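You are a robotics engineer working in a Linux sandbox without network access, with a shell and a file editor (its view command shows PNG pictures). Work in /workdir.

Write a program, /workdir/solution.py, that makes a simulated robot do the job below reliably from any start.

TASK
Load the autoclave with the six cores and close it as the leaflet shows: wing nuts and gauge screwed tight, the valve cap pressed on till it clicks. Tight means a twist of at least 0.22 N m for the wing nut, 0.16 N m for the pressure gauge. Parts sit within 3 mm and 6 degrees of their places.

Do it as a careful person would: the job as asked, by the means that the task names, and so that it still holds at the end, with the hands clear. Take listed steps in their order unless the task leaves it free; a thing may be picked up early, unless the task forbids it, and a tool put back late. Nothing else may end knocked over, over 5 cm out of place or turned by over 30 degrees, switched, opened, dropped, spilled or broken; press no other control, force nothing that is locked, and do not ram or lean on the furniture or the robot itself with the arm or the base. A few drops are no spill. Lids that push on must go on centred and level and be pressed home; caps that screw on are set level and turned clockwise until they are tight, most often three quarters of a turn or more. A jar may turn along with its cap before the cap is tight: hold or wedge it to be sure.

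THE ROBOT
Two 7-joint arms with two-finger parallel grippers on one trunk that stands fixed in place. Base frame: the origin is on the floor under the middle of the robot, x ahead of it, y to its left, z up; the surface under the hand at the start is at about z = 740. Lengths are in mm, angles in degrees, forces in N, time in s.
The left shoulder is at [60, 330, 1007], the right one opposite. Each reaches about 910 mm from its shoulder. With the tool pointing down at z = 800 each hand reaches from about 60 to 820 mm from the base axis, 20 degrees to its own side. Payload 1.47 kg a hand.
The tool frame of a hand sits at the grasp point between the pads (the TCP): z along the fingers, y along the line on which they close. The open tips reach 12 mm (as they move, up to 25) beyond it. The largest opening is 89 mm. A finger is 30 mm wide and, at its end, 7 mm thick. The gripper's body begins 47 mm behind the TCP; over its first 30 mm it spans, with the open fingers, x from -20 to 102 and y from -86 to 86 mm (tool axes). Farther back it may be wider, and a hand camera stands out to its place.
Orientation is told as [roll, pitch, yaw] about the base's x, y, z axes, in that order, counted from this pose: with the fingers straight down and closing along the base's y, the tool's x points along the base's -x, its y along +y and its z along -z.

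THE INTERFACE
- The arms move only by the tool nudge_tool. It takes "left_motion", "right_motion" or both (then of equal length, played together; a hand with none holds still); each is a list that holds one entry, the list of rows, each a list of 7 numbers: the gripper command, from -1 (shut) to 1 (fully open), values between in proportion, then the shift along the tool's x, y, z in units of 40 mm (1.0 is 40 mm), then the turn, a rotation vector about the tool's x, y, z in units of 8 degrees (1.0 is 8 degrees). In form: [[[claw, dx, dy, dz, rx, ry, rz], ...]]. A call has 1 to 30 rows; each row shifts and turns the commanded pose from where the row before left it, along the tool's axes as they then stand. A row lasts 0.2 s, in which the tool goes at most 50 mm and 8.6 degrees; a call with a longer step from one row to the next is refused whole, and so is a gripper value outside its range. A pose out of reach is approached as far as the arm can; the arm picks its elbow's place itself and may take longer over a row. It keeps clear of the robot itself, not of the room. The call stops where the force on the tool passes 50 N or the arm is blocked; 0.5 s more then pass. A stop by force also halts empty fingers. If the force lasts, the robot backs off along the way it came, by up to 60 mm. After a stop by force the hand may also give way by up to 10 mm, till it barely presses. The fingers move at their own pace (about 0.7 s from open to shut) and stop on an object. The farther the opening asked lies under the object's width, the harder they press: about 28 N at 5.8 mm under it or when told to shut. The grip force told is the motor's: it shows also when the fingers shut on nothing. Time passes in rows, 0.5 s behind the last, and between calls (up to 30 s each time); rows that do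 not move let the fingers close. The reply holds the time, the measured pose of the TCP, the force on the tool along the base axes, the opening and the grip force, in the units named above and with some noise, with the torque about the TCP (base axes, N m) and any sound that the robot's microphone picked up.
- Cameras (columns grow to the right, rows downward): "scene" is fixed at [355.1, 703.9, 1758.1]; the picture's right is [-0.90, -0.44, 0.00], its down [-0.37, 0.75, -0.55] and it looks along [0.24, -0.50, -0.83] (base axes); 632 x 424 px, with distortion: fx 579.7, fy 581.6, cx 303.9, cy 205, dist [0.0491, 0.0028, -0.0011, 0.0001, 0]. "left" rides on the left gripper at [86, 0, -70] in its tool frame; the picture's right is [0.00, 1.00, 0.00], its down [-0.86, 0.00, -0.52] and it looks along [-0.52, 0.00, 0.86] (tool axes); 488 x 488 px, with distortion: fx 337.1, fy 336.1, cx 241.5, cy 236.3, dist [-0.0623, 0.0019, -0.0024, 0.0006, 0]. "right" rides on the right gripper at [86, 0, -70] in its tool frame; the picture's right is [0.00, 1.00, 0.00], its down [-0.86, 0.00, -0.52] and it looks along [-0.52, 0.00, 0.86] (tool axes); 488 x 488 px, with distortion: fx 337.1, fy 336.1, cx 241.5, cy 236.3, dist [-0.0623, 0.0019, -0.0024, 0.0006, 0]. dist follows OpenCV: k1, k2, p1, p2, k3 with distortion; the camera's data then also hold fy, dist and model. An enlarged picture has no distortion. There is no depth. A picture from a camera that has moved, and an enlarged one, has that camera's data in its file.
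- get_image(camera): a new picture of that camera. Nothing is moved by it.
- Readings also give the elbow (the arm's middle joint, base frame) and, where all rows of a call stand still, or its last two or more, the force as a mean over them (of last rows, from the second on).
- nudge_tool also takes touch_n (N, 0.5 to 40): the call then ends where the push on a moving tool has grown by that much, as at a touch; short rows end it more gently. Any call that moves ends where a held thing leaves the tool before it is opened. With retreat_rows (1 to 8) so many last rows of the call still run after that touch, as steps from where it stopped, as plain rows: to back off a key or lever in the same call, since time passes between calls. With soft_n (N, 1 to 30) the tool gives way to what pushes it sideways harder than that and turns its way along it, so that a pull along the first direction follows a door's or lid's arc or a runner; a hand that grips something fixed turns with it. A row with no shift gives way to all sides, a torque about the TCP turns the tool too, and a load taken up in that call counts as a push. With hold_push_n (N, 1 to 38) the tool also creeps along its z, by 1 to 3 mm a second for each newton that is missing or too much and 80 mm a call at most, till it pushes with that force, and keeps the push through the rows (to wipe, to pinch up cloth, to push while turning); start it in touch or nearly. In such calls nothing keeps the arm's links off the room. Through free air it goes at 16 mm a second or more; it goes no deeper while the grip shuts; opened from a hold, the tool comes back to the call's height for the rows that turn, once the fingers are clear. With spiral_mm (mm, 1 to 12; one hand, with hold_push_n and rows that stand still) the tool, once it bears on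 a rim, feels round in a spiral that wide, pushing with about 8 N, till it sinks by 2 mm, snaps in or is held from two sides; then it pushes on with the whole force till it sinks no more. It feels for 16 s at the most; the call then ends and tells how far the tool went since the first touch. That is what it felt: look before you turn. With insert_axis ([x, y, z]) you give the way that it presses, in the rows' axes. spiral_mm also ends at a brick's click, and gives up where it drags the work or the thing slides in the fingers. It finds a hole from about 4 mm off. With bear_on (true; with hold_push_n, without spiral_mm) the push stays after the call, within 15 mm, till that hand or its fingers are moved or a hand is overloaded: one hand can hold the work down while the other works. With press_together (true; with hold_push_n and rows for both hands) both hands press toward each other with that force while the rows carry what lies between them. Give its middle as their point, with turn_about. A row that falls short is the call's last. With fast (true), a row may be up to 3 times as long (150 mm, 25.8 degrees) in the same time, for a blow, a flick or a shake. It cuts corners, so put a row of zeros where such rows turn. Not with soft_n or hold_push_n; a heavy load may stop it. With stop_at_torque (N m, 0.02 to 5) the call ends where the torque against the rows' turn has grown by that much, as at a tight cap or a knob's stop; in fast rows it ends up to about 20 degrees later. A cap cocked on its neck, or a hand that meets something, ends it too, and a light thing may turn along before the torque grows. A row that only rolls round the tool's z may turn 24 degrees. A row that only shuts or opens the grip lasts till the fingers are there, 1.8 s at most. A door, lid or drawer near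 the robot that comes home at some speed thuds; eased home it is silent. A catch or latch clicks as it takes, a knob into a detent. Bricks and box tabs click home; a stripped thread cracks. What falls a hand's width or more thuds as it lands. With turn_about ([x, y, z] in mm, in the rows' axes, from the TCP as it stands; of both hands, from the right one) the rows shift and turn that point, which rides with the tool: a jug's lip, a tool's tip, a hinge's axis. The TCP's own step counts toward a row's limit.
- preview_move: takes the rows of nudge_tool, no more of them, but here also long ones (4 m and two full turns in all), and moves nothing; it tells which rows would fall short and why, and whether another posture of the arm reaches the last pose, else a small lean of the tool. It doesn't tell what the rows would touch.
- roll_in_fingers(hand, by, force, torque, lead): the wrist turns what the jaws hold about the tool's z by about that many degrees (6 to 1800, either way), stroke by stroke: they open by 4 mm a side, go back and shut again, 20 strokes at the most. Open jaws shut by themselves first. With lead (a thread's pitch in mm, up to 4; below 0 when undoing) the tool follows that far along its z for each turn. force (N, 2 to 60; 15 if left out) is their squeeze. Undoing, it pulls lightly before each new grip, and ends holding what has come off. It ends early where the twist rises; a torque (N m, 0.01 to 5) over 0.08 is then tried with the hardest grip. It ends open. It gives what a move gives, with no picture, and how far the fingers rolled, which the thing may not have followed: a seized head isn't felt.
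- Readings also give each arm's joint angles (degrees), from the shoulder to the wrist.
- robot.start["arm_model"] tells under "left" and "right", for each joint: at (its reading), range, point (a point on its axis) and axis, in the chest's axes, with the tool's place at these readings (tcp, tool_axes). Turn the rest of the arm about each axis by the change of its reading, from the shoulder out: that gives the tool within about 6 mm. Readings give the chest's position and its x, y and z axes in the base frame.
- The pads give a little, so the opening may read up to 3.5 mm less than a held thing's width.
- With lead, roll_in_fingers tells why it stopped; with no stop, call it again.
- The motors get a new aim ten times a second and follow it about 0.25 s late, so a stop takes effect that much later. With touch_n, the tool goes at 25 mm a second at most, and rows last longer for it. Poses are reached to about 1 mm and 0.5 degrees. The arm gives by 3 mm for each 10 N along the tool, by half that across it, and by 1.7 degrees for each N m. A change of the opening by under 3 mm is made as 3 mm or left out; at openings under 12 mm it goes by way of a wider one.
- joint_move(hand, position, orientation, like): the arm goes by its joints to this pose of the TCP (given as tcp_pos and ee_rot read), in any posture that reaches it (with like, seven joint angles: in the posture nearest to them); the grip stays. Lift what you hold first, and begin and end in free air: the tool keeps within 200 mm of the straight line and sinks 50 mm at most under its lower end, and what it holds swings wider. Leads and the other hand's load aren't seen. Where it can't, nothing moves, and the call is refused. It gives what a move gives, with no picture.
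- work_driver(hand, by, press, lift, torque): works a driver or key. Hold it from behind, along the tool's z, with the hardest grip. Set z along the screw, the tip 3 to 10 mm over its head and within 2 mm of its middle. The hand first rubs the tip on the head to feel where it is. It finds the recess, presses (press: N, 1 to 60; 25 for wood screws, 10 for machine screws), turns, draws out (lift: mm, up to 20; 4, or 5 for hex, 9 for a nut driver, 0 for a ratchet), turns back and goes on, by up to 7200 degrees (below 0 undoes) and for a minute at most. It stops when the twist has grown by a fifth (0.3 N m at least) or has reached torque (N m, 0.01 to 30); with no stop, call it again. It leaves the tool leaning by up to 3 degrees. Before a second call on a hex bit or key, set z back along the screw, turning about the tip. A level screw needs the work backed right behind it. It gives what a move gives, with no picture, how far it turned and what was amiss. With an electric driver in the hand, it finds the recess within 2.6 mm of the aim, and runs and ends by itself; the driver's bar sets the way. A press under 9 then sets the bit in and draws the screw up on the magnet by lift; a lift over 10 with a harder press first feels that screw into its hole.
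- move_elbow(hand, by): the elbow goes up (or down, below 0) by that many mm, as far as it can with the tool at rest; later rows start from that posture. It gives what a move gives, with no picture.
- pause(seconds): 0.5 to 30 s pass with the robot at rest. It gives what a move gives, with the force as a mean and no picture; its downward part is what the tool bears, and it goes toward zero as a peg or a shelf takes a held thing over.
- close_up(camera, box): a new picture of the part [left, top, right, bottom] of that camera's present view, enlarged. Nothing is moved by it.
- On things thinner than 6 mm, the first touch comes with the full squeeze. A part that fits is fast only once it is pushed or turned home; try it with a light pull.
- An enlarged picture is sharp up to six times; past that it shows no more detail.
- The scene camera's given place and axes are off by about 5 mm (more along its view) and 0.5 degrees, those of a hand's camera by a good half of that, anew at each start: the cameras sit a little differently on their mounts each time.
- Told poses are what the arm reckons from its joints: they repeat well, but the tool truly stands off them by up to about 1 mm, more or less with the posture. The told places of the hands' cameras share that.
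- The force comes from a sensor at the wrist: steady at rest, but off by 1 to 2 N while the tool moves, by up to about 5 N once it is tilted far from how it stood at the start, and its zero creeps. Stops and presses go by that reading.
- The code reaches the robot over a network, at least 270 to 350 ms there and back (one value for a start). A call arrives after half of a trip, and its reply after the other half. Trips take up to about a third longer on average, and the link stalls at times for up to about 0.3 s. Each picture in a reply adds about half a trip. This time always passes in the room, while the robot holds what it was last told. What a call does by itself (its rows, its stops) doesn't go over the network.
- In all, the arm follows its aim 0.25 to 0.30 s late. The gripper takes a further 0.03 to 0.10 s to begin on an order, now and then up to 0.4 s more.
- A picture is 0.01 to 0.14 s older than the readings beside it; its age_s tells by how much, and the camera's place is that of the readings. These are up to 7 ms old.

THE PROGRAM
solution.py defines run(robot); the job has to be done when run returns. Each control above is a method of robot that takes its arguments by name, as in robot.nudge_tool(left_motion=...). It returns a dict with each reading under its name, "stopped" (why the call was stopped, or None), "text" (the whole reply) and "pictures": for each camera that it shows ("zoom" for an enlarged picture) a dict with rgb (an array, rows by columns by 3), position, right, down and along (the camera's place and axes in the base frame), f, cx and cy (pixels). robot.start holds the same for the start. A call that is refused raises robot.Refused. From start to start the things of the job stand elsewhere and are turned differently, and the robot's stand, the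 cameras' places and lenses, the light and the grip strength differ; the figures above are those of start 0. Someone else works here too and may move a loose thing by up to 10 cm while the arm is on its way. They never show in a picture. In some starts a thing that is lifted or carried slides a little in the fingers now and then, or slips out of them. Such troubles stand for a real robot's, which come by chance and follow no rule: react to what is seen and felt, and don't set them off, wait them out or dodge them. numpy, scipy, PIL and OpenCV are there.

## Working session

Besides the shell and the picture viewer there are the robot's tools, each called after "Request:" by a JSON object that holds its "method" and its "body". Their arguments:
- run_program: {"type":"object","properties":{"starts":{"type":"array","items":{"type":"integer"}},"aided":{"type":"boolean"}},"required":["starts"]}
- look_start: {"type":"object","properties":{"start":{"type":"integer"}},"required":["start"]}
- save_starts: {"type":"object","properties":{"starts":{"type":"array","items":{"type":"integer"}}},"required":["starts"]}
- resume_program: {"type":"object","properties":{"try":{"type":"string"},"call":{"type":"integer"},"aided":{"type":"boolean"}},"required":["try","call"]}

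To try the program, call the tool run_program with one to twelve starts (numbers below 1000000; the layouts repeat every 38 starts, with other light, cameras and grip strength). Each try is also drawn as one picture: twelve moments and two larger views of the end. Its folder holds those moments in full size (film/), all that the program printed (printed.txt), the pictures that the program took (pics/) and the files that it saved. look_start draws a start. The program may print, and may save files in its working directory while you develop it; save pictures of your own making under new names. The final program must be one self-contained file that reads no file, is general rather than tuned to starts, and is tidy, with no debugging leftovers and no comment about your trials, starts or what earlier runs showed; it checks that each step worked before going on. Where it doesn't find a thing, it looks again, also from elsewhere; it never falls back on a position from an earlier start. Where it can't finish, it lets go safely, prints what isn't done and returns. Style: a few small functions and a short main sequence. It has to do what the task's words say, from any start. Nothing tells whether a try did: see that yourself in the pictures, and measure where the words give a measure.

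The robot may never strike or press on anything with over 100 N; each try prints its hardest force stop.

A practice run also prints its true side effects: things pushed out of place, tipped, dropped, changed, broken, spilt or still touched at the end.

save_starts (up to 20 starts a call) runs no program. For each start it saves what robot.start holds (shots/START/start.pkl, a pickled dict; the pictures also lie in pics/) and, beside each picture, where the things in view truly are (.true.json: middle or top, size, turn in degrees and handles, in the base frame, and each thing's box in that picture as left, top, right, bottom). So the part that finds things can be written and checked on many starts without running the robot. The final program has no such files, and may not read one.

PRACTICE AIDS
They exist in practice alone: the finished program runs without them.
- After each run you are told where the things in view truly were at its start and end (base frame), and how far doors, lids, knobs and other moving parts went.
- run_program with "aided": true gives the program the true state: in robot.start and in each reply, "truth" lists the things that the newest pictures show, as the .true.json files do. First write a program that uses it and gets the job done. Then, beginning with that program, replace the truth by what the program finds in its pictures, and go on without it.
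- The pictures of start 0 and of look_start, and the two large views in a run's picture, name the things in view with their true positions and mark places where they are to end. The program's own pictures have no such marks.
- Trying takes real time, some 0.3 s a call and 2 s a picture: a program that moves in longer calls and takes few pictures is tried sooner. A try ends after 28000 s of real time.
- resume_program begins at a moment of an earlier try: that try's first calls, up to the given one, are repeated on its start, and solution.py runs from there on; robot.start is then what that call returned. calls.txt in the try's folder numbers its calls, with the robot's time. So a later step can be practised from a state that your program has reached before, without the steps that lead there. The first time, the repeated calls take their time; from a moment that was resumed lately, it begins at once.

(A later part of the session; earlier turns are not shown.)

```bash
cd /workdir && ls && cat mk.sh && wc -l src/*.py
```

```text
__pycache__
core.py
dv.py
dvo.py
m1.py
m2.py
m3.py
m4.py
m5.py
m6.py
m7.py
m8.py
mk.sh
mont.py
pics
runs
shots
solution.py
src
start0
sv.py
truth.py
v
vis.py
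#!/bin/bash
# mk.sh exp : core + dev helpers + experiment
cd /workdir; cat src/[a-f]_*.py src/x_dev.py src/x_exp.py src/$1.py > solution.py; cat src/[a-w]_*.py > core.py; python3 -m py_compile solution.py
   71 src/a_head.py
  103 src/b_arm.py
   82 src/c_view.py
  149 src/d_fit.py
  102 src/e_parts.py
   59 src/f_room.py
   21 src/x1.py
   19 src/x2.py
   19 src/x3.py
   21 src/x4.py
   23 src/x5.py
   10 src/x6.py
   32 src/x7.py
   59 src/x_base.py
   27 src/x_dev.py
   45 src/x_exp.py
  842 total
```

```bash
cd /workdir && cat src/a_head.py src/b_arm.py src/c_view.py
```

```text
"""Loads the bench autoclave and closes it, in the order of its leaflet."""
from itertools import product

import cv2
import numpy as np
from scipy.spatial import ConvexHull
from scipy.spatial.transform import Rotation

UP = np.array([0.0, 0.0, 1.0])
TABLE = 740.0


class Trouble(Exception):
    """A step went wrong in a way that another attempt may mend."""


# ---------------------------------------------------------------- poses (4 x 4 matrices, mm and degrees)

def turn(vector):
    return Rotation.from_rotvec(np.asarray(vector, float), degrees=True).as_matrix()


def pose(at=(0, 0, 0), axes=np.eye(3)):
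    matrix = np.eye(4)
    matrix[:3, :3], matrix[:3, 3] = axes, at
    return matrix


def spin(degrees):
    return pose(axes=turn([0, 0, degrees]))


def raised(frame, by):
    return pose([0, 0, by]) @ frame


def inverse(frame):
    return pose(-frame[:3, :3].T @ frame[:3, 3], frame[:3, :3].T)


def apply(frame, points):
    return np.asarray(points, float) @ frame[:3, :3].T + frame[:3, 3]


def heading(vector):
    return np.degrees(np.arctan2(vector[1], vector[0]))


def polar(radius, degrees, z=0.0):
    angle = np.radians(degrees)
    return np.stack(np.broadcast_arrays(radius * np.cos(angle), radius * np.sin(angle), z), -1)


def wrap(degrees, period=360):
    return (degrees + period / 2) % period - period / 2


def slant(frame):
    """Angle between the frame's z axis and the upright."""
    return np.degrees(np.arccos(np.clip(frame[2, 2], -1, 1)))


def apart(a, b):
    """Distance in plan between two frames."""
    return np.linalg.norm(a[:2, 3] - b[:2, 3])


def pointing(yaw, tilt=0.0):
    """Tool axes with the fingers down; a positive tilt lifts the camera's side."""
    return turn([0, 0, yaw]) @ turn([0, tilt, 0]) @ np.diag([-1.0, 1.0, -1.0])


# ---------------------------------------------------------------- arms

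def tip_reach(width):
    """How far the finger tips stand beyond the TCP at this opening."""
    return np.sqrt(55 ** 2 - ((width - 17) / 2) ** 2) - 30.4


class Arm:
    def __init__(self, robot, name):
        self.robot, self.name = robot, name
        self.model = {key: np.array(value, float) for key, value in robot.start["arm_model"][name].items()}
        self.chest = np.array(robot.start["chest position"])
        self.shoulder = self.chest + self.model["point"][0]
        self.opening, self.mount, self.tint = 89.0, np.eye(4), None
        self.read(robot.start)
        self.aim = self.pose

    def read(self, reply):
        angles = Rotation.from_euler("xyz", reply[self.name + "_ee_rot"], degrees=True)
        self.pose = pose(reply[self.name + "_tcp_pos"], angles.as_matrix() @ pointing(0))
        self.width = reply[self.name + "_gripper_width"]
        self.force = np.array(reply.get(self.name + "_mean force", reply[self.name + "_force"]))
        self.torque = np.array(reply[self.name + "_torque"])
        self.joints = np.array(reply[self.name + "_joint angles"])
        self.stopped, self.text = reply["stopped"], reply["text"]

    def forward(self, joints):
        """Joint axes, joint places, tool axes and TCP for a batch of postures."""
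        m, count = self.model, len(joints)
        rot, shift, axes, points = np.tile(np.eye(3), (count, 1, 1)), np.tile(self.chest, (count, 1)), [], []
        for j in range(7):
            axes.append(rot @ m["axis"][j])
            points.append(rot @ m["point"][j] + shift)
            rot = rot @ turn(np.outer(joints[:, j] - m["at"][j], m["axis"][j]))
            shift = points[-1] - rot @ m["point"][j]
        return np.stack(axes, 1), np.stack(points, 1), rot @ m["tool_axes"].T, rot @ m["tcp"] + shift

    def solve(self, frames, seed=None):
        """Elbow-up postures for a batch of tool poses, and how comfortable they are (below 0: out of reach)."""
        frames = np.reshape(frames, (-1, 4, 4))
        side, (low, high) = np.sign(self.model["axis"][0, 2]), self.model["range"].T
        bearing = heading((frames[:, :3, 3] - 200 * frames[:, :3, 2] - self.shoulder).T)
        yaw = heading(frames[:, :3, 1].T) - 90
        joints = np.tile([0.0, 20, 0, 100, 0, 60, 0], (len(frames), 1))
        joints[:, 0], joints[:, 6] = side * bearing, side * wrap(180 - yaw + bearing)
        if seed is not None:
            joints[:] = seed
        weight = np.array([1, 1, 0.15, 1, 1, 1, 1.0])
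        for _ in range(30):
            axes, points, rot, tcp = self.forward(joints)
            miss = np.hstack([frames[:, :3, 3] - tcp,
                              300 * Rotation.from_matrix(frames[:, :3, :3] @ rot.transpose(0, 2, 1)).as_rotvec()])
            jac = np.concatenate([np.cross(axes, tcp[:, None] - points), 300 * axes], 2) * weight[:, None]
            step = jac @ np.linalg.solve(jac.transpose(0, 2, 1) @ jac + 60 * np.eye(6), miss[..., None])
            step = np.degrees(step[..., 0]) * weight
            joints = np.clip(joints + step / np.maximum(1, np.abs(step).max(1, keepdims=True) / 20), low, high)
        ease = np.column_stack([np.minimum(joints - low, high - joints) - [15, 10, 15, 5, 30, 10, 25],
                                2.5 * (joints[:, 3] - 32), 60 - np.abs(joints[:, 2])]).min(1)
        return joints, np.where(np.linalg.norm(miss, axis=1) < 1.5, ease, -99)

    def travel(self, frame):
        """A free move by the joints."""
        angles = Rotation.from_matrix(frame[:3, :3] @ pointing(0)).as_euler("xyz", degrees=True)
        self.read(self.robot.joint_move(hand=self.name, position=frame[:3, 3].tolist(), orientation=angles.tolist(),
                                        like=self.solve(frame)[0][0].tolist()))
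        self.aim = self.pose if self.stopped else frame

    def arc(self, goal):
        """Poses from here to the goal round the shoulder, such that the wrist never winds past its stop."""
        ends = []
        for frame in (self.aim, goal):
            offset = frame[:3, 3] - self.shoulder
            yaw = heading(frame[:3, 1]) - 90
            lean = Rotation.from_matrix(pointing(yaw).T @ frame[:3, :3]).as_rotvec(degrees=True)
            wrist = (yaw - heading(offset - 200 * frame[:3, 2])) % 360
            ends.append([np.hypot(*offset[:2]), heading(offset), offset[2], heading(offset - 200 * frame[:3, 2]) + wrist, *lean])
        change = np.subtract(ends[1], ends[0])
        count = max(np.linalg.norm(goal[:3, 3] - self.aim[:3, 3]) / 30, np.linalg.norm(change[3:]) / 7.5)
        return np.array([pose(self.shoulder + polar(*row[:3]), pointing(row[3]) @ turn(row[4:]))
                         for row in np.linspace(*ends, int(count) + 2)])

    def move(self, *frames, step=40, twist=8, rest=0, **options):
        """Straight moves through the given poses; tells whether something stopped them."""
        rows, start = [], self.aim
        for frame in frames:
            change = Rotation.from_matrix(self.aim[:3, :3].T @ frame[:3, :3]).as_rotvec(degrees=True)
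            way = self.aim[:3, :3].T @ (frame[:3, 3] - self.aim[:3, 3])
            count = max(1, int(np.ceil(max(np.linalg.norm(way) / step, np.linalg.norm(change) / twist))))
            rows += [[*(turn(-change * i / count) @ way / count / 40), *(change / count / 8)] for i in range(count)]
            self.aim = frame
        rows = [[float(x) for x in (self.opening / 44.5 - 1, *row)] for row in rows + [np.zeros(6)] * rest]
        for first in range(0, len(rows), 30):
            self.read(self.robot.nudge_tool(**{self.name + "_motion": [rows[first:first + 30]]}, **options))
            if self.stopped or "out of reach" in self.text:
                upright = np.allclose(start[:2], self.aim[:2], atol=0.01)
                self.aim = raised(start, self.pose[2, 3] - start[2, 3]) if upright else self.pose
                return True
        return False

    def grip(self, opening):
        self.opening = float(np.clip(opening, 0, 89))
        self.move(rest=1)


# ---------------------------------------------------------------- pictures

CAMERA = pose([86, 0, -70], np.array([[0, 1, 0], [-0.857, 0, -0.515], [-0.515, 0, 0.857]]).T)
GREY, BRASS, RED, BARE, WOOD = range(5)


def ramp(values, low, high):
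    return np.clip((values - low) / (high - low), 0, 1)


def fill(image, corners, value):
    """Paints the convex hull of the corners, which are given as row and column."""
    cv2.fillConvexPoly(image, cv2.convexHull(np.round(16 * corners[:, 1::-1]).astype(np.int32)), float(value), shift=4)


def disc(radius):
    return cv2.getStructuringElement(cv2.MORPH_ELLIPSE, (2 * int(radius) + 1,) * 2)


class View:
    """An undistorted picture from a hand's camera, with the things that may hide others in it."""

    def __init__(self, picture, arm, blockers=()):
        u, _, v = np.linalg.svd(np.column_stack([picture["right"], picture["down"], picture["along"]]))
        self.arm, self.told = arm, pose(picture["position"], u @ v)
        self.focal, self.centre = picture["f"], np.array([picture["cx"], picture["cy"]])
        self.rgb = cv2.GaussianBlur(picture["rgb"].astype(np.float32), (0, 0), 0.8)
        self.blockers = [(fingers(arm.width), arm.pose), *blockers]
        self.colours = self.sort_colours()

    @property
    def camera(self):
        return self.told @ self.arm.mount

    def scale(self, point):
        """Pixels to the mm at this point."""
        return self.focal / max(20, apply(inverse(self.camera), point)[2])

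    def project(self, points):
        local = apply(inverse(self.camera), points)
        return self.centre + self.focal * local[..., :2] / np.maximum(local[..., 2:], 1)

    def sort_colours(self):
        """How surely each pixel is grey, brass, red, bare bench or wood. The blue bench gives the colour cast."""
        red, green, blue = np.log(self.rgb + 8).transpose(2, 0, 1)
        hues = np.dstack([red - blue, green - (red + blue) / 2])
        if self.arm.tint is None:
            self.arm.tint = np.median(hues[hues[..., 0] <= np.percentile(hues[..., 0], 50)], axis=0)
        warmth, yellow = (hues - self.arm.tint).transpose(2, 0, 1)
        bare, warm = ramp(warmth, 0.21, 0.13), ramp(warmth, 0.42, 0.56)
        brass, red = warm * ramp(yellow, 0.045, 0.085), warm * ramp(yellow, -0.06, -0.14)
        shown, (hand, frame) = np.ones(warmth.shape, np.float32), self.blockers[0]
        for solid in hand.solids:
            fill(shown, self.project(apply(frame, solid))[:, ::-1], 0)
        return np.dstack([1 - bare - warm, brass, red, bare, warm - brass - red]) * cv2.erode(shown, disc(4))[..., None]

    def plan(self, colour, corner, size, cell=1):
        """A colour as it lies on a level grid whose rows run along x from the corner."""
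        steps = self.camera[:3, :3].T @ np.column_stack([[0, cell, 0], [cell, 0, 0], corner - self.camera[:3, 3]])
        lens = np.array([[self.focal, 0, self.centre[0]], [0, self.focal, self.centre[1]], [0, 0, 1]])
        return cv2.warpPerspective(self.colours[..., colour].astype(np.float32), lens @ steps, size[::-1],
                                   flags=cv2.INTER_LINEAR | cv2.WARP_INVERSE_MAP)


def snap(arm, point=None, radius=None, blockers=()):
    """A picture from the hand's camera, enlarged round a point if one is given."""
    box = [0, 0, 488, 488]
    if radius:
        x, y, depth = apply(inverse(arm.pose @ CAMERA @ arm.mount), point)
        half = np.clip(337 * radius / depth, 41, 243)
        u, v = np.clip([241.5 + 337 * x / depth, 236.3 + 337 * y / depth], half, 487 - half)
        box = [int(edge) for edge in (u - half, v - half, u + half, v + half)]
    return View(arm.robot.close_up(camera=arm.name, box=box)["pictures"]["zoom"], arm, blockers)


def viewpoint(arm, point, distance, wrist, tilt, lean=0):
    """The tool pose that centres the point in the camera, leaning away from the shoulder by so many degrees."""
    bearing = heading(point - arm.shoulder)
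    axes = turn(polar(lean, bearing - 90)) @ pointing(bearing + wrist, tilt)
    return pose(point - axes @ apply(CAMERA, [0, 0, distance]), axes)
```

```bash
cd /workdir && cat src/d_fit.py src/e_parts.py src/f_room.py
```

```text
# ---------------------------------------------------------------- shapes, and fitting them to pictures

def circle(radius, z, at=(0, 0), count=48):
    return polar(radius, np.arange(count) * 360 / count, z) + [at[0], at[1], 0]


def lathe(*profile, at=(0, 0), count=48):
    return np.vstack([circle(radius, z, at, count) for radius, z in profile])


def block(xs, ys, zs):
    return np.array(list(product(xs, ys, zs)), float)


class Shape:
    """Convex solids, given by their corners, and closed lines that show on them."""

    def __init__(self, solids, rims=()):
        self.solids, self.rims = list(solids), list(rims)
        self.faces = [np.unique(ConvexHull(solid).equations.round(4), axis=0) for solid in self.solids]
        self.corners = np.vstack(self.solids)
        self.middle = (self.corners.min(0) + self.corners.max(0)) / 2
        self.radius = np.linalg.norm(self.corners - self.middle, axis=1).max()

    def hides(self, eye, points, margin):
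        hidden = np.zeros(len(points), bool)
        for faces in self.faces:
            near = faces[:, :3] @ eye + faces[:, 3] - margin
            far = points @ faces[:, :3].T + faces[:, 3] - margin
            cut = near / np.where(np.abs(near - far) < 1e-9, 1e-9, near - far)
            enters = np.where((near > 0) & (far <= 0), cut, 0).max(1)
            leaves = np.where((near <= 0) & (far > 0), cut, 1).min(1)
            hidden |= ~((near > 0) & (far > 0)).any(1) & (enters < leaves)
        return hidden

    def outline(self, view, frame):
        """Visible edge points in the shape's own axes, and the edges' normals in the picture."""
        loops = [solid[cv2.convexHull(view.project(apply(frame, solid)).astype(np.float32), returnPoints=False)[:, 0]]
                 for solid in self.solids] + self.rims
        points, normals = [], []
        for loop in loops:
            loop = np.vstack([loop, loop[:1]])
            steps = np.diff(view.project(apply(frame, loop)), axis=0)
            lengths = np.linalg.norm(steps, axis=1) + 1e-9
            run = np.append(0, np.cumsum(lengths))
            marks = np.arange(2, run[-1], max(4, run[-1] / 250))
            index = np.searchsorted(run, marks) - 1
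            points.append(loop[index] + np.diff(loop, axis=0)[index] * ((marks - run[index]) / lengths[index])[:, None])
            normals.append(steps[index, ::-1] * [1, -1] / lengths[index, None])
        points, normals = np.vstack(points), np.vstack(normals)
        placed = apply(frame, points)
        pixels = view.project(placed)
        shown = ((pixels > 3) & (pixels < np.array(view.rgb.shape[1::-1]) - 4)).all(1)
        for shape, where, margin in [(self, frame, -0.15)] + [(*blocker, 0.8) for blocker in view.blockers]:
            back = inverse(where)
            shown &= ~shape.hides(apply(back, view.camera[:3, 3]), apply(back, placed), margin)
        return points[shown], normals[shown]


def nearest_edges(image, pixels, normals, reach):
    """Offset along each normal of the best edge within reach, and whether there is one."""
    offsets = np.arange(-np.ceil(reach) - 1, np.ceil(reach) + 1.1, 0.5)
    grid = (pixels[:, None] + offsets[:, None] * normals[:, None]).astype(np.float32)
    profile = cv2.remap(image, grid[..., 0], grid[..., 1], cv2.INTER_LINEAR, borderMode=cv2.BORDER_REPLICATE)
    slope = np.linalg.norm(np.atleast_3d(profile[:, 2:] - profile[:, :-2]), axis=2)
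    before, here, after = slope[:, :-2], slope[:, 1:-1], slope[:, 2:]
    peaks = here * (here > before) * (here >= after) * (here > 2.5) * np.exp(-(offsets[2:-2] / reach) ** 2)
    best = np.arange(len(pixels)), peaks.argmax(1)
    bend = np.minimum(before[best] - 2 * here[best] + after[best], -1e-6)
    return offsets[2:-2][best[1]] + 0.25 * (before[best] - after[best]) / bend, peaks[best] > 0


def nudged(frame, change, centre=np.zeros(3)):
    """The frame shifted, and turned about one of its points, along the base axes."""
    point = apply(frame, centre)
    return pose(point + change[:3], turn(change[3:6])) @ pose(-point) @ frame


def fit(views, shape, frame, spread, reach=3.0, arm=None):
    """Moves the shape onto the edges in the views; with an arm, that hand's camera mount is fitted too.

    Spread is how far the pose may be off (x, y, z and turns about them), reach how far edges are sought, in mm.
    Returns the pose and the share of the outline that lies on edges.
    """
    spread = np.array(list(spread) + [3, 3, 3, 0.3, 0.3, 0.3] * (arm is not None), float)
    change, share = np.zeros(len(spread)), 0.0

    def place(values):
        if arm:
            arm.mount = pose(values[6:9], turn(values[9:]))
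        return nudged(frame, values, shape.middle)

    for scope in np.geomspace(reach, 0.3, 9):
        where, found, total = place(change), [], 0
        for view in views:
            points, normals = shape.outline(view, where)
            total += len(points)
            if len(points):
                scale = view.scale(apply(where, shape.middle))
                pixels = view.project(apply(where, points))
                offset, seen = nearest_edges(view.rgb, pixels, normals, max(2, scope * scale))
                goal = (pixels * normals).sum(1) + offset
                found.append((view, points[seen], normals[seen], goal[seen], max(0.7, 0.12 * scale, scope * scale / 3)))
        if total < 20:
            return frame, 0.0

        def misses(values):
            where = place(values)
            return np.concatenate([((view.project(apply(where, points)) * normals).sum(1) - goal) / width
                                   for view, points, normals, goal, width in found])

        miss = misses(change)
        slopes = np.column_stack([(misses(change + step) - miss) / 0.01 for step in 0.01 * np.eye(len(change))])
        for _ in range(3):
            weighted = slopes.T * (0.25 / (1 + miss ** 2))
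            step = np.linalg.solve(weighted @ slopes + np.diag(spread ** -2), -weighted @ miss - change / spread ** 2)
            change, miss = change + step, miss + slopes @ step
        share = np.sum(np.abs(miss) < 1.5) / total
    return place(change), share



def match(view, kind, point, reach):
    """Resting poses of a kind within reach of the point, each with how well it suits the colours, the best first."""
    cell, size = 1 + (reach > 150 or kind.shape.radius > 50), kind.shape.radius
    half, eye = int((1.2 * size + 12) / cell), view.camera[:3, 3]
    span, middle = half + reach // cell, np.append(point[:2], TABLE + kind.level)
    seen = {colour: view.plan(colour, middle - [span * cell, span * cell, 0], (2 * span + 1,) * 2, cell)
            for colour in set(kind.colours)}
    found = []
    for rest in kind.rests[::3 if reach > 150 and len(kind.rests) > 12 else 1]:
        frame = pose(np.append(point[:2] - apply(rest, kind.shape.middle)[:2], TABLE)) @ rest
        layers = sorted(zip([apply(frame, solid) for solid in kind.shape.solids], kind.colours), key=lambda layer: layer[0][:, 2].max())
        stencil = np.full((2 * half + 1,) * 2, BARE, np.uint8)
        for corners, colour in layers + [(apply(frame, hole), BARE) for hole in kind.holes]:
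            fill(stencil, (eye + (corners - eye) * (middle[2] - eye[2]) / (corners[:, 2:] - eye[2]) - middle) / cell + half, colour)
        score = weights = 0
        for colour, image in seen.items():
            inside = (stencil == colour).astype(np.float32)
            if inside.sum() * cell ** 2 > 40:
                band = cv2.dilate(inside, disc(6 / cell)) - inside
                weight = inside.sum() ** 0.5
                score = score + weight * cv2.matchTemplate(image, inside / inside.sum() - band / band.sum(), cv2.TM_CCORR)
                weights += weight
        score /= weights
        for peak in np.argwhere((score > 0.3) & (score == cv2.dilate(score, disc(14 / cell)))):
            found.append((score[tuple(peak)], pose([*(peak * cell - reach // cell * cell), 0]) @ frame))
    return sorted(found, key=lambda entry: -entry[0])


# ---------------------------------------------------------------- the parts; each stands on z = 0 as it is to be fitted

STUDS = [polar(66, 45 + 90 * k) for k in range(4)]
RINGS = [polar(28.5, 120 * k) for k in range(3)]
VALVE = polar(36, 0)
WING = [(6.5, 2.2), (12, 2.8), (18.9, 12), (18.9, 18.8), (17.3, 21.5), (12, 21.9), (10.4, 20.3), (6.5, 12)]
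ROUND = range(0, 360, 15)


def fingers(width):
    half, tip = width / 2, tip_reach(width)
    solids = [block((-15, 15), (half, half + 7), (tip - 41, tip)),
              block((-8.5, 8.5), (half, half + 13.5), (tip - 41, tip - 9.5)),
              np.vstack([block((-14, 14), (half, half + 24), [tip - 41]), block((-14, 14), (0, half + 52), [tip - 70])])]
    return Shape(solids + [solid * [1, -1, 1] for solid in solids])


def ring_lines(z):
    return [circle(radius, z, at) for at in RINGS for radius in (15.5, 17.3)]


def standing(period=1, step=15):
    return [spin(yaw) for yaw in range(0, period, step)]


def lying(height, period=360, step=15):
    return [spin(yaw) @ pose([0, 0, height], turn([90, 0, 0])) for yaw in range(0, period, step)]


class Grip:
    """Ways to hold a part such that the jaws close on a line of it, as tool poses in the part's axes."""

    def __init__(self, line, width, yaws, tilts, shifts, depths, axes=np.eye(3)):
        self.line, self.width = np.linspace(*np.array(line, float), 25), width
        self.tools = np.array([pose(self.line[12], axes @ pointing(yaw, tilt)) @ pose([shift, 0, depth - tip_reach(width)])
                               for yaw, tilt, shift, depth in product(yaws, tilts, shifts, depths)])

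    def bite(self, tools):
        """How much of the line lies well between the pads."""
        local = (self.line - tools[:, None, :3, 3]) @ tools[:, :3, :3]
        inside = (np.abs(local[..., 0]) < 13) & (local[..., 2] < tip_reach(self.width) - 1)
        return inside.mean(1) * np.linalg.norm(self.line[-1] - self.line[0])


class Kind:
    """A sort of part: its shape and colours, how it may lie about, and how it may be held."""

    def __init__(self, name, shape, colours, level, rests, turns, grips, holes=(), drop=2.5):
        self.name, self.shape, self.colours, self.level, self.rests = name, shape, colours, level, rests
        self.turns, self.grips, self.holes, self.drop = np.array([spin(yaw) for yaw in turns]), grips, holes, drop


def axis(top, bottom, at=(0, 0)):
    return [(*at, top), (*at, bottom)]


POT = Shape([lathe((78, -12), (78, -0.5), (77.5, 0), count=96)]
            + [lathe((3.8, 0), (3.8, 31), (2.6, 33), at=at, count=16) for at in STUDS],
            [circle(77.75, -0.2, count=96), circle(48.2, 3, count=96)])
WALL = Shape([np.vstack([polar(radius, [15 * k, 15 * k + 15], z) for radius in radii for z in (-100, top)])
              for k in range(24) for radii, top in (((48.4, 51), 3), ((51, 78), 0))] + POT.solids[1:])
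FOOT = Shape([block((-83, 83), (-83, 83), (-100, -84)), block((-14, 14), (-110, 110), (-100, -90)),
              block((83, 500), (-10, 10), (-100, -78)), lathe((49, -100), (49, -80))])

LEANS = (-20, -10, 0, 10, 20, 30)
ASKEW = (-90, -55, -45, -32, 32, 45, 55, 90)
CARRIER = Kind("carrier", Shape([lathe((46.5, 0), (46.5, 4), count=72), lathe((7, 4), (7, 32), count=24),
                                 lathe((4, 32), (4, 76), (2.3, 78), count=16)], ring_lines(7)),
               [GREY] * 3, 4, standing(120), (0, 120, 240), [Grip(axis(76, 50), 8, range(0, 120, 15), LEANS, [0], [10])])
SHELF = Kind("shelf", Shape([lathe((46.5, 0), (46.5, 3), count=72), lathe((7.5, 3), (7.5, 28), count=24)],
                            ring_lines(6) + [circle(4.5, 28, count=24)]),
             [BRASS] * 2, 3, standing(120), (0, 120, 240), [Grip(axis(28, 12), 15, range(0, 120, 15), LEANS, [0], [6])])
CORE = Kind("core", Shape([lathe((13.2, 0), (14, 0.8), (14, 23.2), (13.2, 24))], [circle(13.7, 23.7)]),
            [GREY], 14, standing() + lying(14, 180, 30), ROUND,
            [Grip(axis(23.5, 6), 28, [0], LEANS, (-7, 0, 7), (0, 7)), Grip(axis(23, 1), 28, [0], ASKEW, [0], [6])], drop=20)
SEAL = Kind("seal", Shape([lathe((58, 0), (59, 1), (59, 7), (58, 8), count=96)], [circle(52.3, 8, count=96)]),
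            [RED], 5, standing(), ROUND, [Grip(axis(8, 0, (0, 54.3)), 9, (0, 180), (-8, 0, 8), [0], [2.5])],
            holes=[circle(52, 5)], drop=6)
LID = Kind("lid", Shape([lathe((60.4, 0), (60.4, 6), count=96), lathe((11, 6), (11, 32), count=24),
                         lathe((5, 32), (5, 39), (3.8, 41), count=16), lathe((7, 6), (7, 11), at=VALVE, count=16),
                         lathe((3, 11), (3, 26), at=VALVE, count=12)]
                        + [lathe((11.5, 0), (11.5, 6), at=at, count=24) for at in STUDS],
                        [circle(4.8, 6, at, 24) for at in STUDS]),
           [GREY] * 3 + [BRASS] * 2 + [GREY] * 4, 6, standing(360, 10), [0], [Grip(axis(32, 12), 22, ROUND, LEANS, [0], [7])])
WASHER = Kind("washer", Shape([lathe((10, 0), (10.5, 0.5), (10.5, 4.5), (10, 5))], [circle(4.6, 5, count=24)]),
              [GREY], 18, [pose([0, 0, 15]), np.eye(4)], ROUND, [Grip(axis(5, 0), 21, [0], (-10, 0, 10, 20), (-6, 0, 6), [3.5])],
              holes=[circle(4.3, 5)], drop=6)
NUT = Kind("wing nut", Shape([lathe((7.4, 0), (8, 0.6), (8, 11.4), (7.4, 12), count=32)]
                             + [np.array([(side * x, y, z) for x, z in WING for y in (-2, 2)]) for side in (-1, 1)]),
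           [BRASS] * 3, 9, lying(8) + standing(180), (0, 180),
           [Grip(axis(18.8, 12), 37.8, [90], ASKEW, (-11, -7, 0, 7, 11), (3, 6)),
            Grip([(-12, 0, 11), (12, 0, 11)], 22, (0, 180), [0], (-6, 0, 6), [6], turn([90, 0, 0]))], drop=3.5)
GAUGE = Kind("gauge", Shape([lathe((10, 0), (10.5, 0.5), (10.5, 12.5), (5, 15), count=32), lathe((4.5, 15), (4.5, 22), count=16),
                             apply(pose([0, 0, 46], turn([90, 0, 0])), lathe((23.5, -11), (25, -9.5), (25, 9.5), (23.5, 11)))]),
             [BRASS, BRASS, GREY], 16, lying(11) + standing(180), (0, 180),
             [Grip([(0, -9.5, 46), (0, 9.5, 46)], 50, [90], (-20, 0, 20) + ASKEW, (-6, 0, 6), [10])], drop=1)
CAP = Kind("valve cap", Shape([lathe((11, 0), (11, 14)), lathe((11, 14), (11, 24), (9.5, 26))]),
           [GREY, RED], 20, standing() + lying(11, 360, 30), ROUND,
           [Grip(axis(24, 8), 22, [0], (-30, -20, 0, 20, 30, 40, 50), (-7, 0, 7), [5]), Grip(axis(24, 2), 22, [0], ASKEW, [0], [6])])
KINDS = [CARRIER, SHELF, CORE, SEAL, LID, WASHER, NUT, GAUGE, CAP]


# ---------------------------------------------------------------- keeping clear

def lattice(xs, ys, zs):
    return block(*[np.linspace(*span, int(abs(span[1] - span[0]) / 7) + 2) if np.ndim(span) else [span]
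                   for span in (xs, ys, zs)])


def hand_points(width):
    """Points on the outside of the hand, in the tool's axes."""
    half, tip = width / 2, tip_reach(width)
    parts = [lattice((-15, 15), (half, half + 7), (tip - 40, tip)),
             lattice((-8.5, 8.5), half + 13.5, (tip - 40, tip - 9.5))]
    for back in np.arange(40, 70, 3):
        wide = 12.5 if back < 51 else 6.5
        parts.append(lattice((-wide, wide), half + np.interp(back, [40, 49, 56.5, 65, 70], [14, 25, 33.5, 50, 55]), tip - back))
    parts += [lattice((-22, 22), (0, 52), -47), lattice((22, 102), (0, 24), -55), lattice((-57, -22), (0, 38), -75),
              lathe(*[(48, z) for z in range(-290, -89, 15)], count=24)]
    return np.vstack(parts + [part * [1, -1, 1] for part in parts])


class Relief:
    """A map of how high things stand on the bench, a cell to the mm, grown sideways by a margin."""

    CORNER = np.array([-100, -900])

    def __init__(self, things, margin, floor=TABLE):
        self.height = np.full((1300, 1800), floor, np.float32)
        solids = [apply(frame, solid) for shape, frame in things for solid in shape.solids]
        for solid in sorted(solids, key=lambda solid: solid[:, 2].max()):
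            outline = cv2.convexHull(np.round(16 * (solid[:, :2] - self.CORNER)[:, ::-1]).astype(np.int32))
            cv2.fillConvexPoly(self.height, outline, max(floor, solid[:, 2].max()), shift=4)
        self.height = cv2.dilate(self.height, cv2.getStructuringElement(cv2.MORPH_ELLIPSE, (2 * margin + 1,) * 2))

    def gap(self, frames, points):
        """For each pose, how far the points could still sink."""
        frames = np.reshape(frames, (-1, 4, 4))
        placed = points @ frames[:, :3, :3].transpose(0, 2, 1) + frames[:, None, :3, 3]
        cells = np.clip(np.round(placed[..., :2] - self.CORNER).astype(int), 0, np.array(self.height.shape) - 1)
        return (placed[..., 2] - self.height[cells[..., 0], cells[..., 1]]).min(1)


def glide(arm, goal, things, load=np.zeros((0, 3))):
    """Takes the hand, with the points of its load, over everything to the goal or to just above it."""
    relief = Relief(things, 14, TABLE + 30)
    points = np.vstack([hand_points(arm.width), hand_points(max(arm.opening, arm.width)), load])
    path = arm.arc(goal)
    for _ in range(8):
        level = path[:, 2, 3] + np.maximum(0, 12 - relief.gap(path, points))
        level = np.maximum.reduce([level, np.append(level[1:], 0), np.append(0, level[:-1])])
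        path[:, 2, 3] = np.minimum(np.maximum.accumulate(level), np.maximum.accumulate(level[::-1])[::-1])
        far = np.flatnonzero(arm.solve(path)[1][1:-1] < -20) + 1
        if not len(far):
            break
        path[far, :2, 3] += 0.015 * (arm.shoulder[:2] - path[far, :2, 3])
    last = raised(goal, max(0, 12 - relief.gap(goal, points)[0]))
    if arm.move(*path, last, step=45, twist=8.4):
        raise Trouble("the way is blocked")
```

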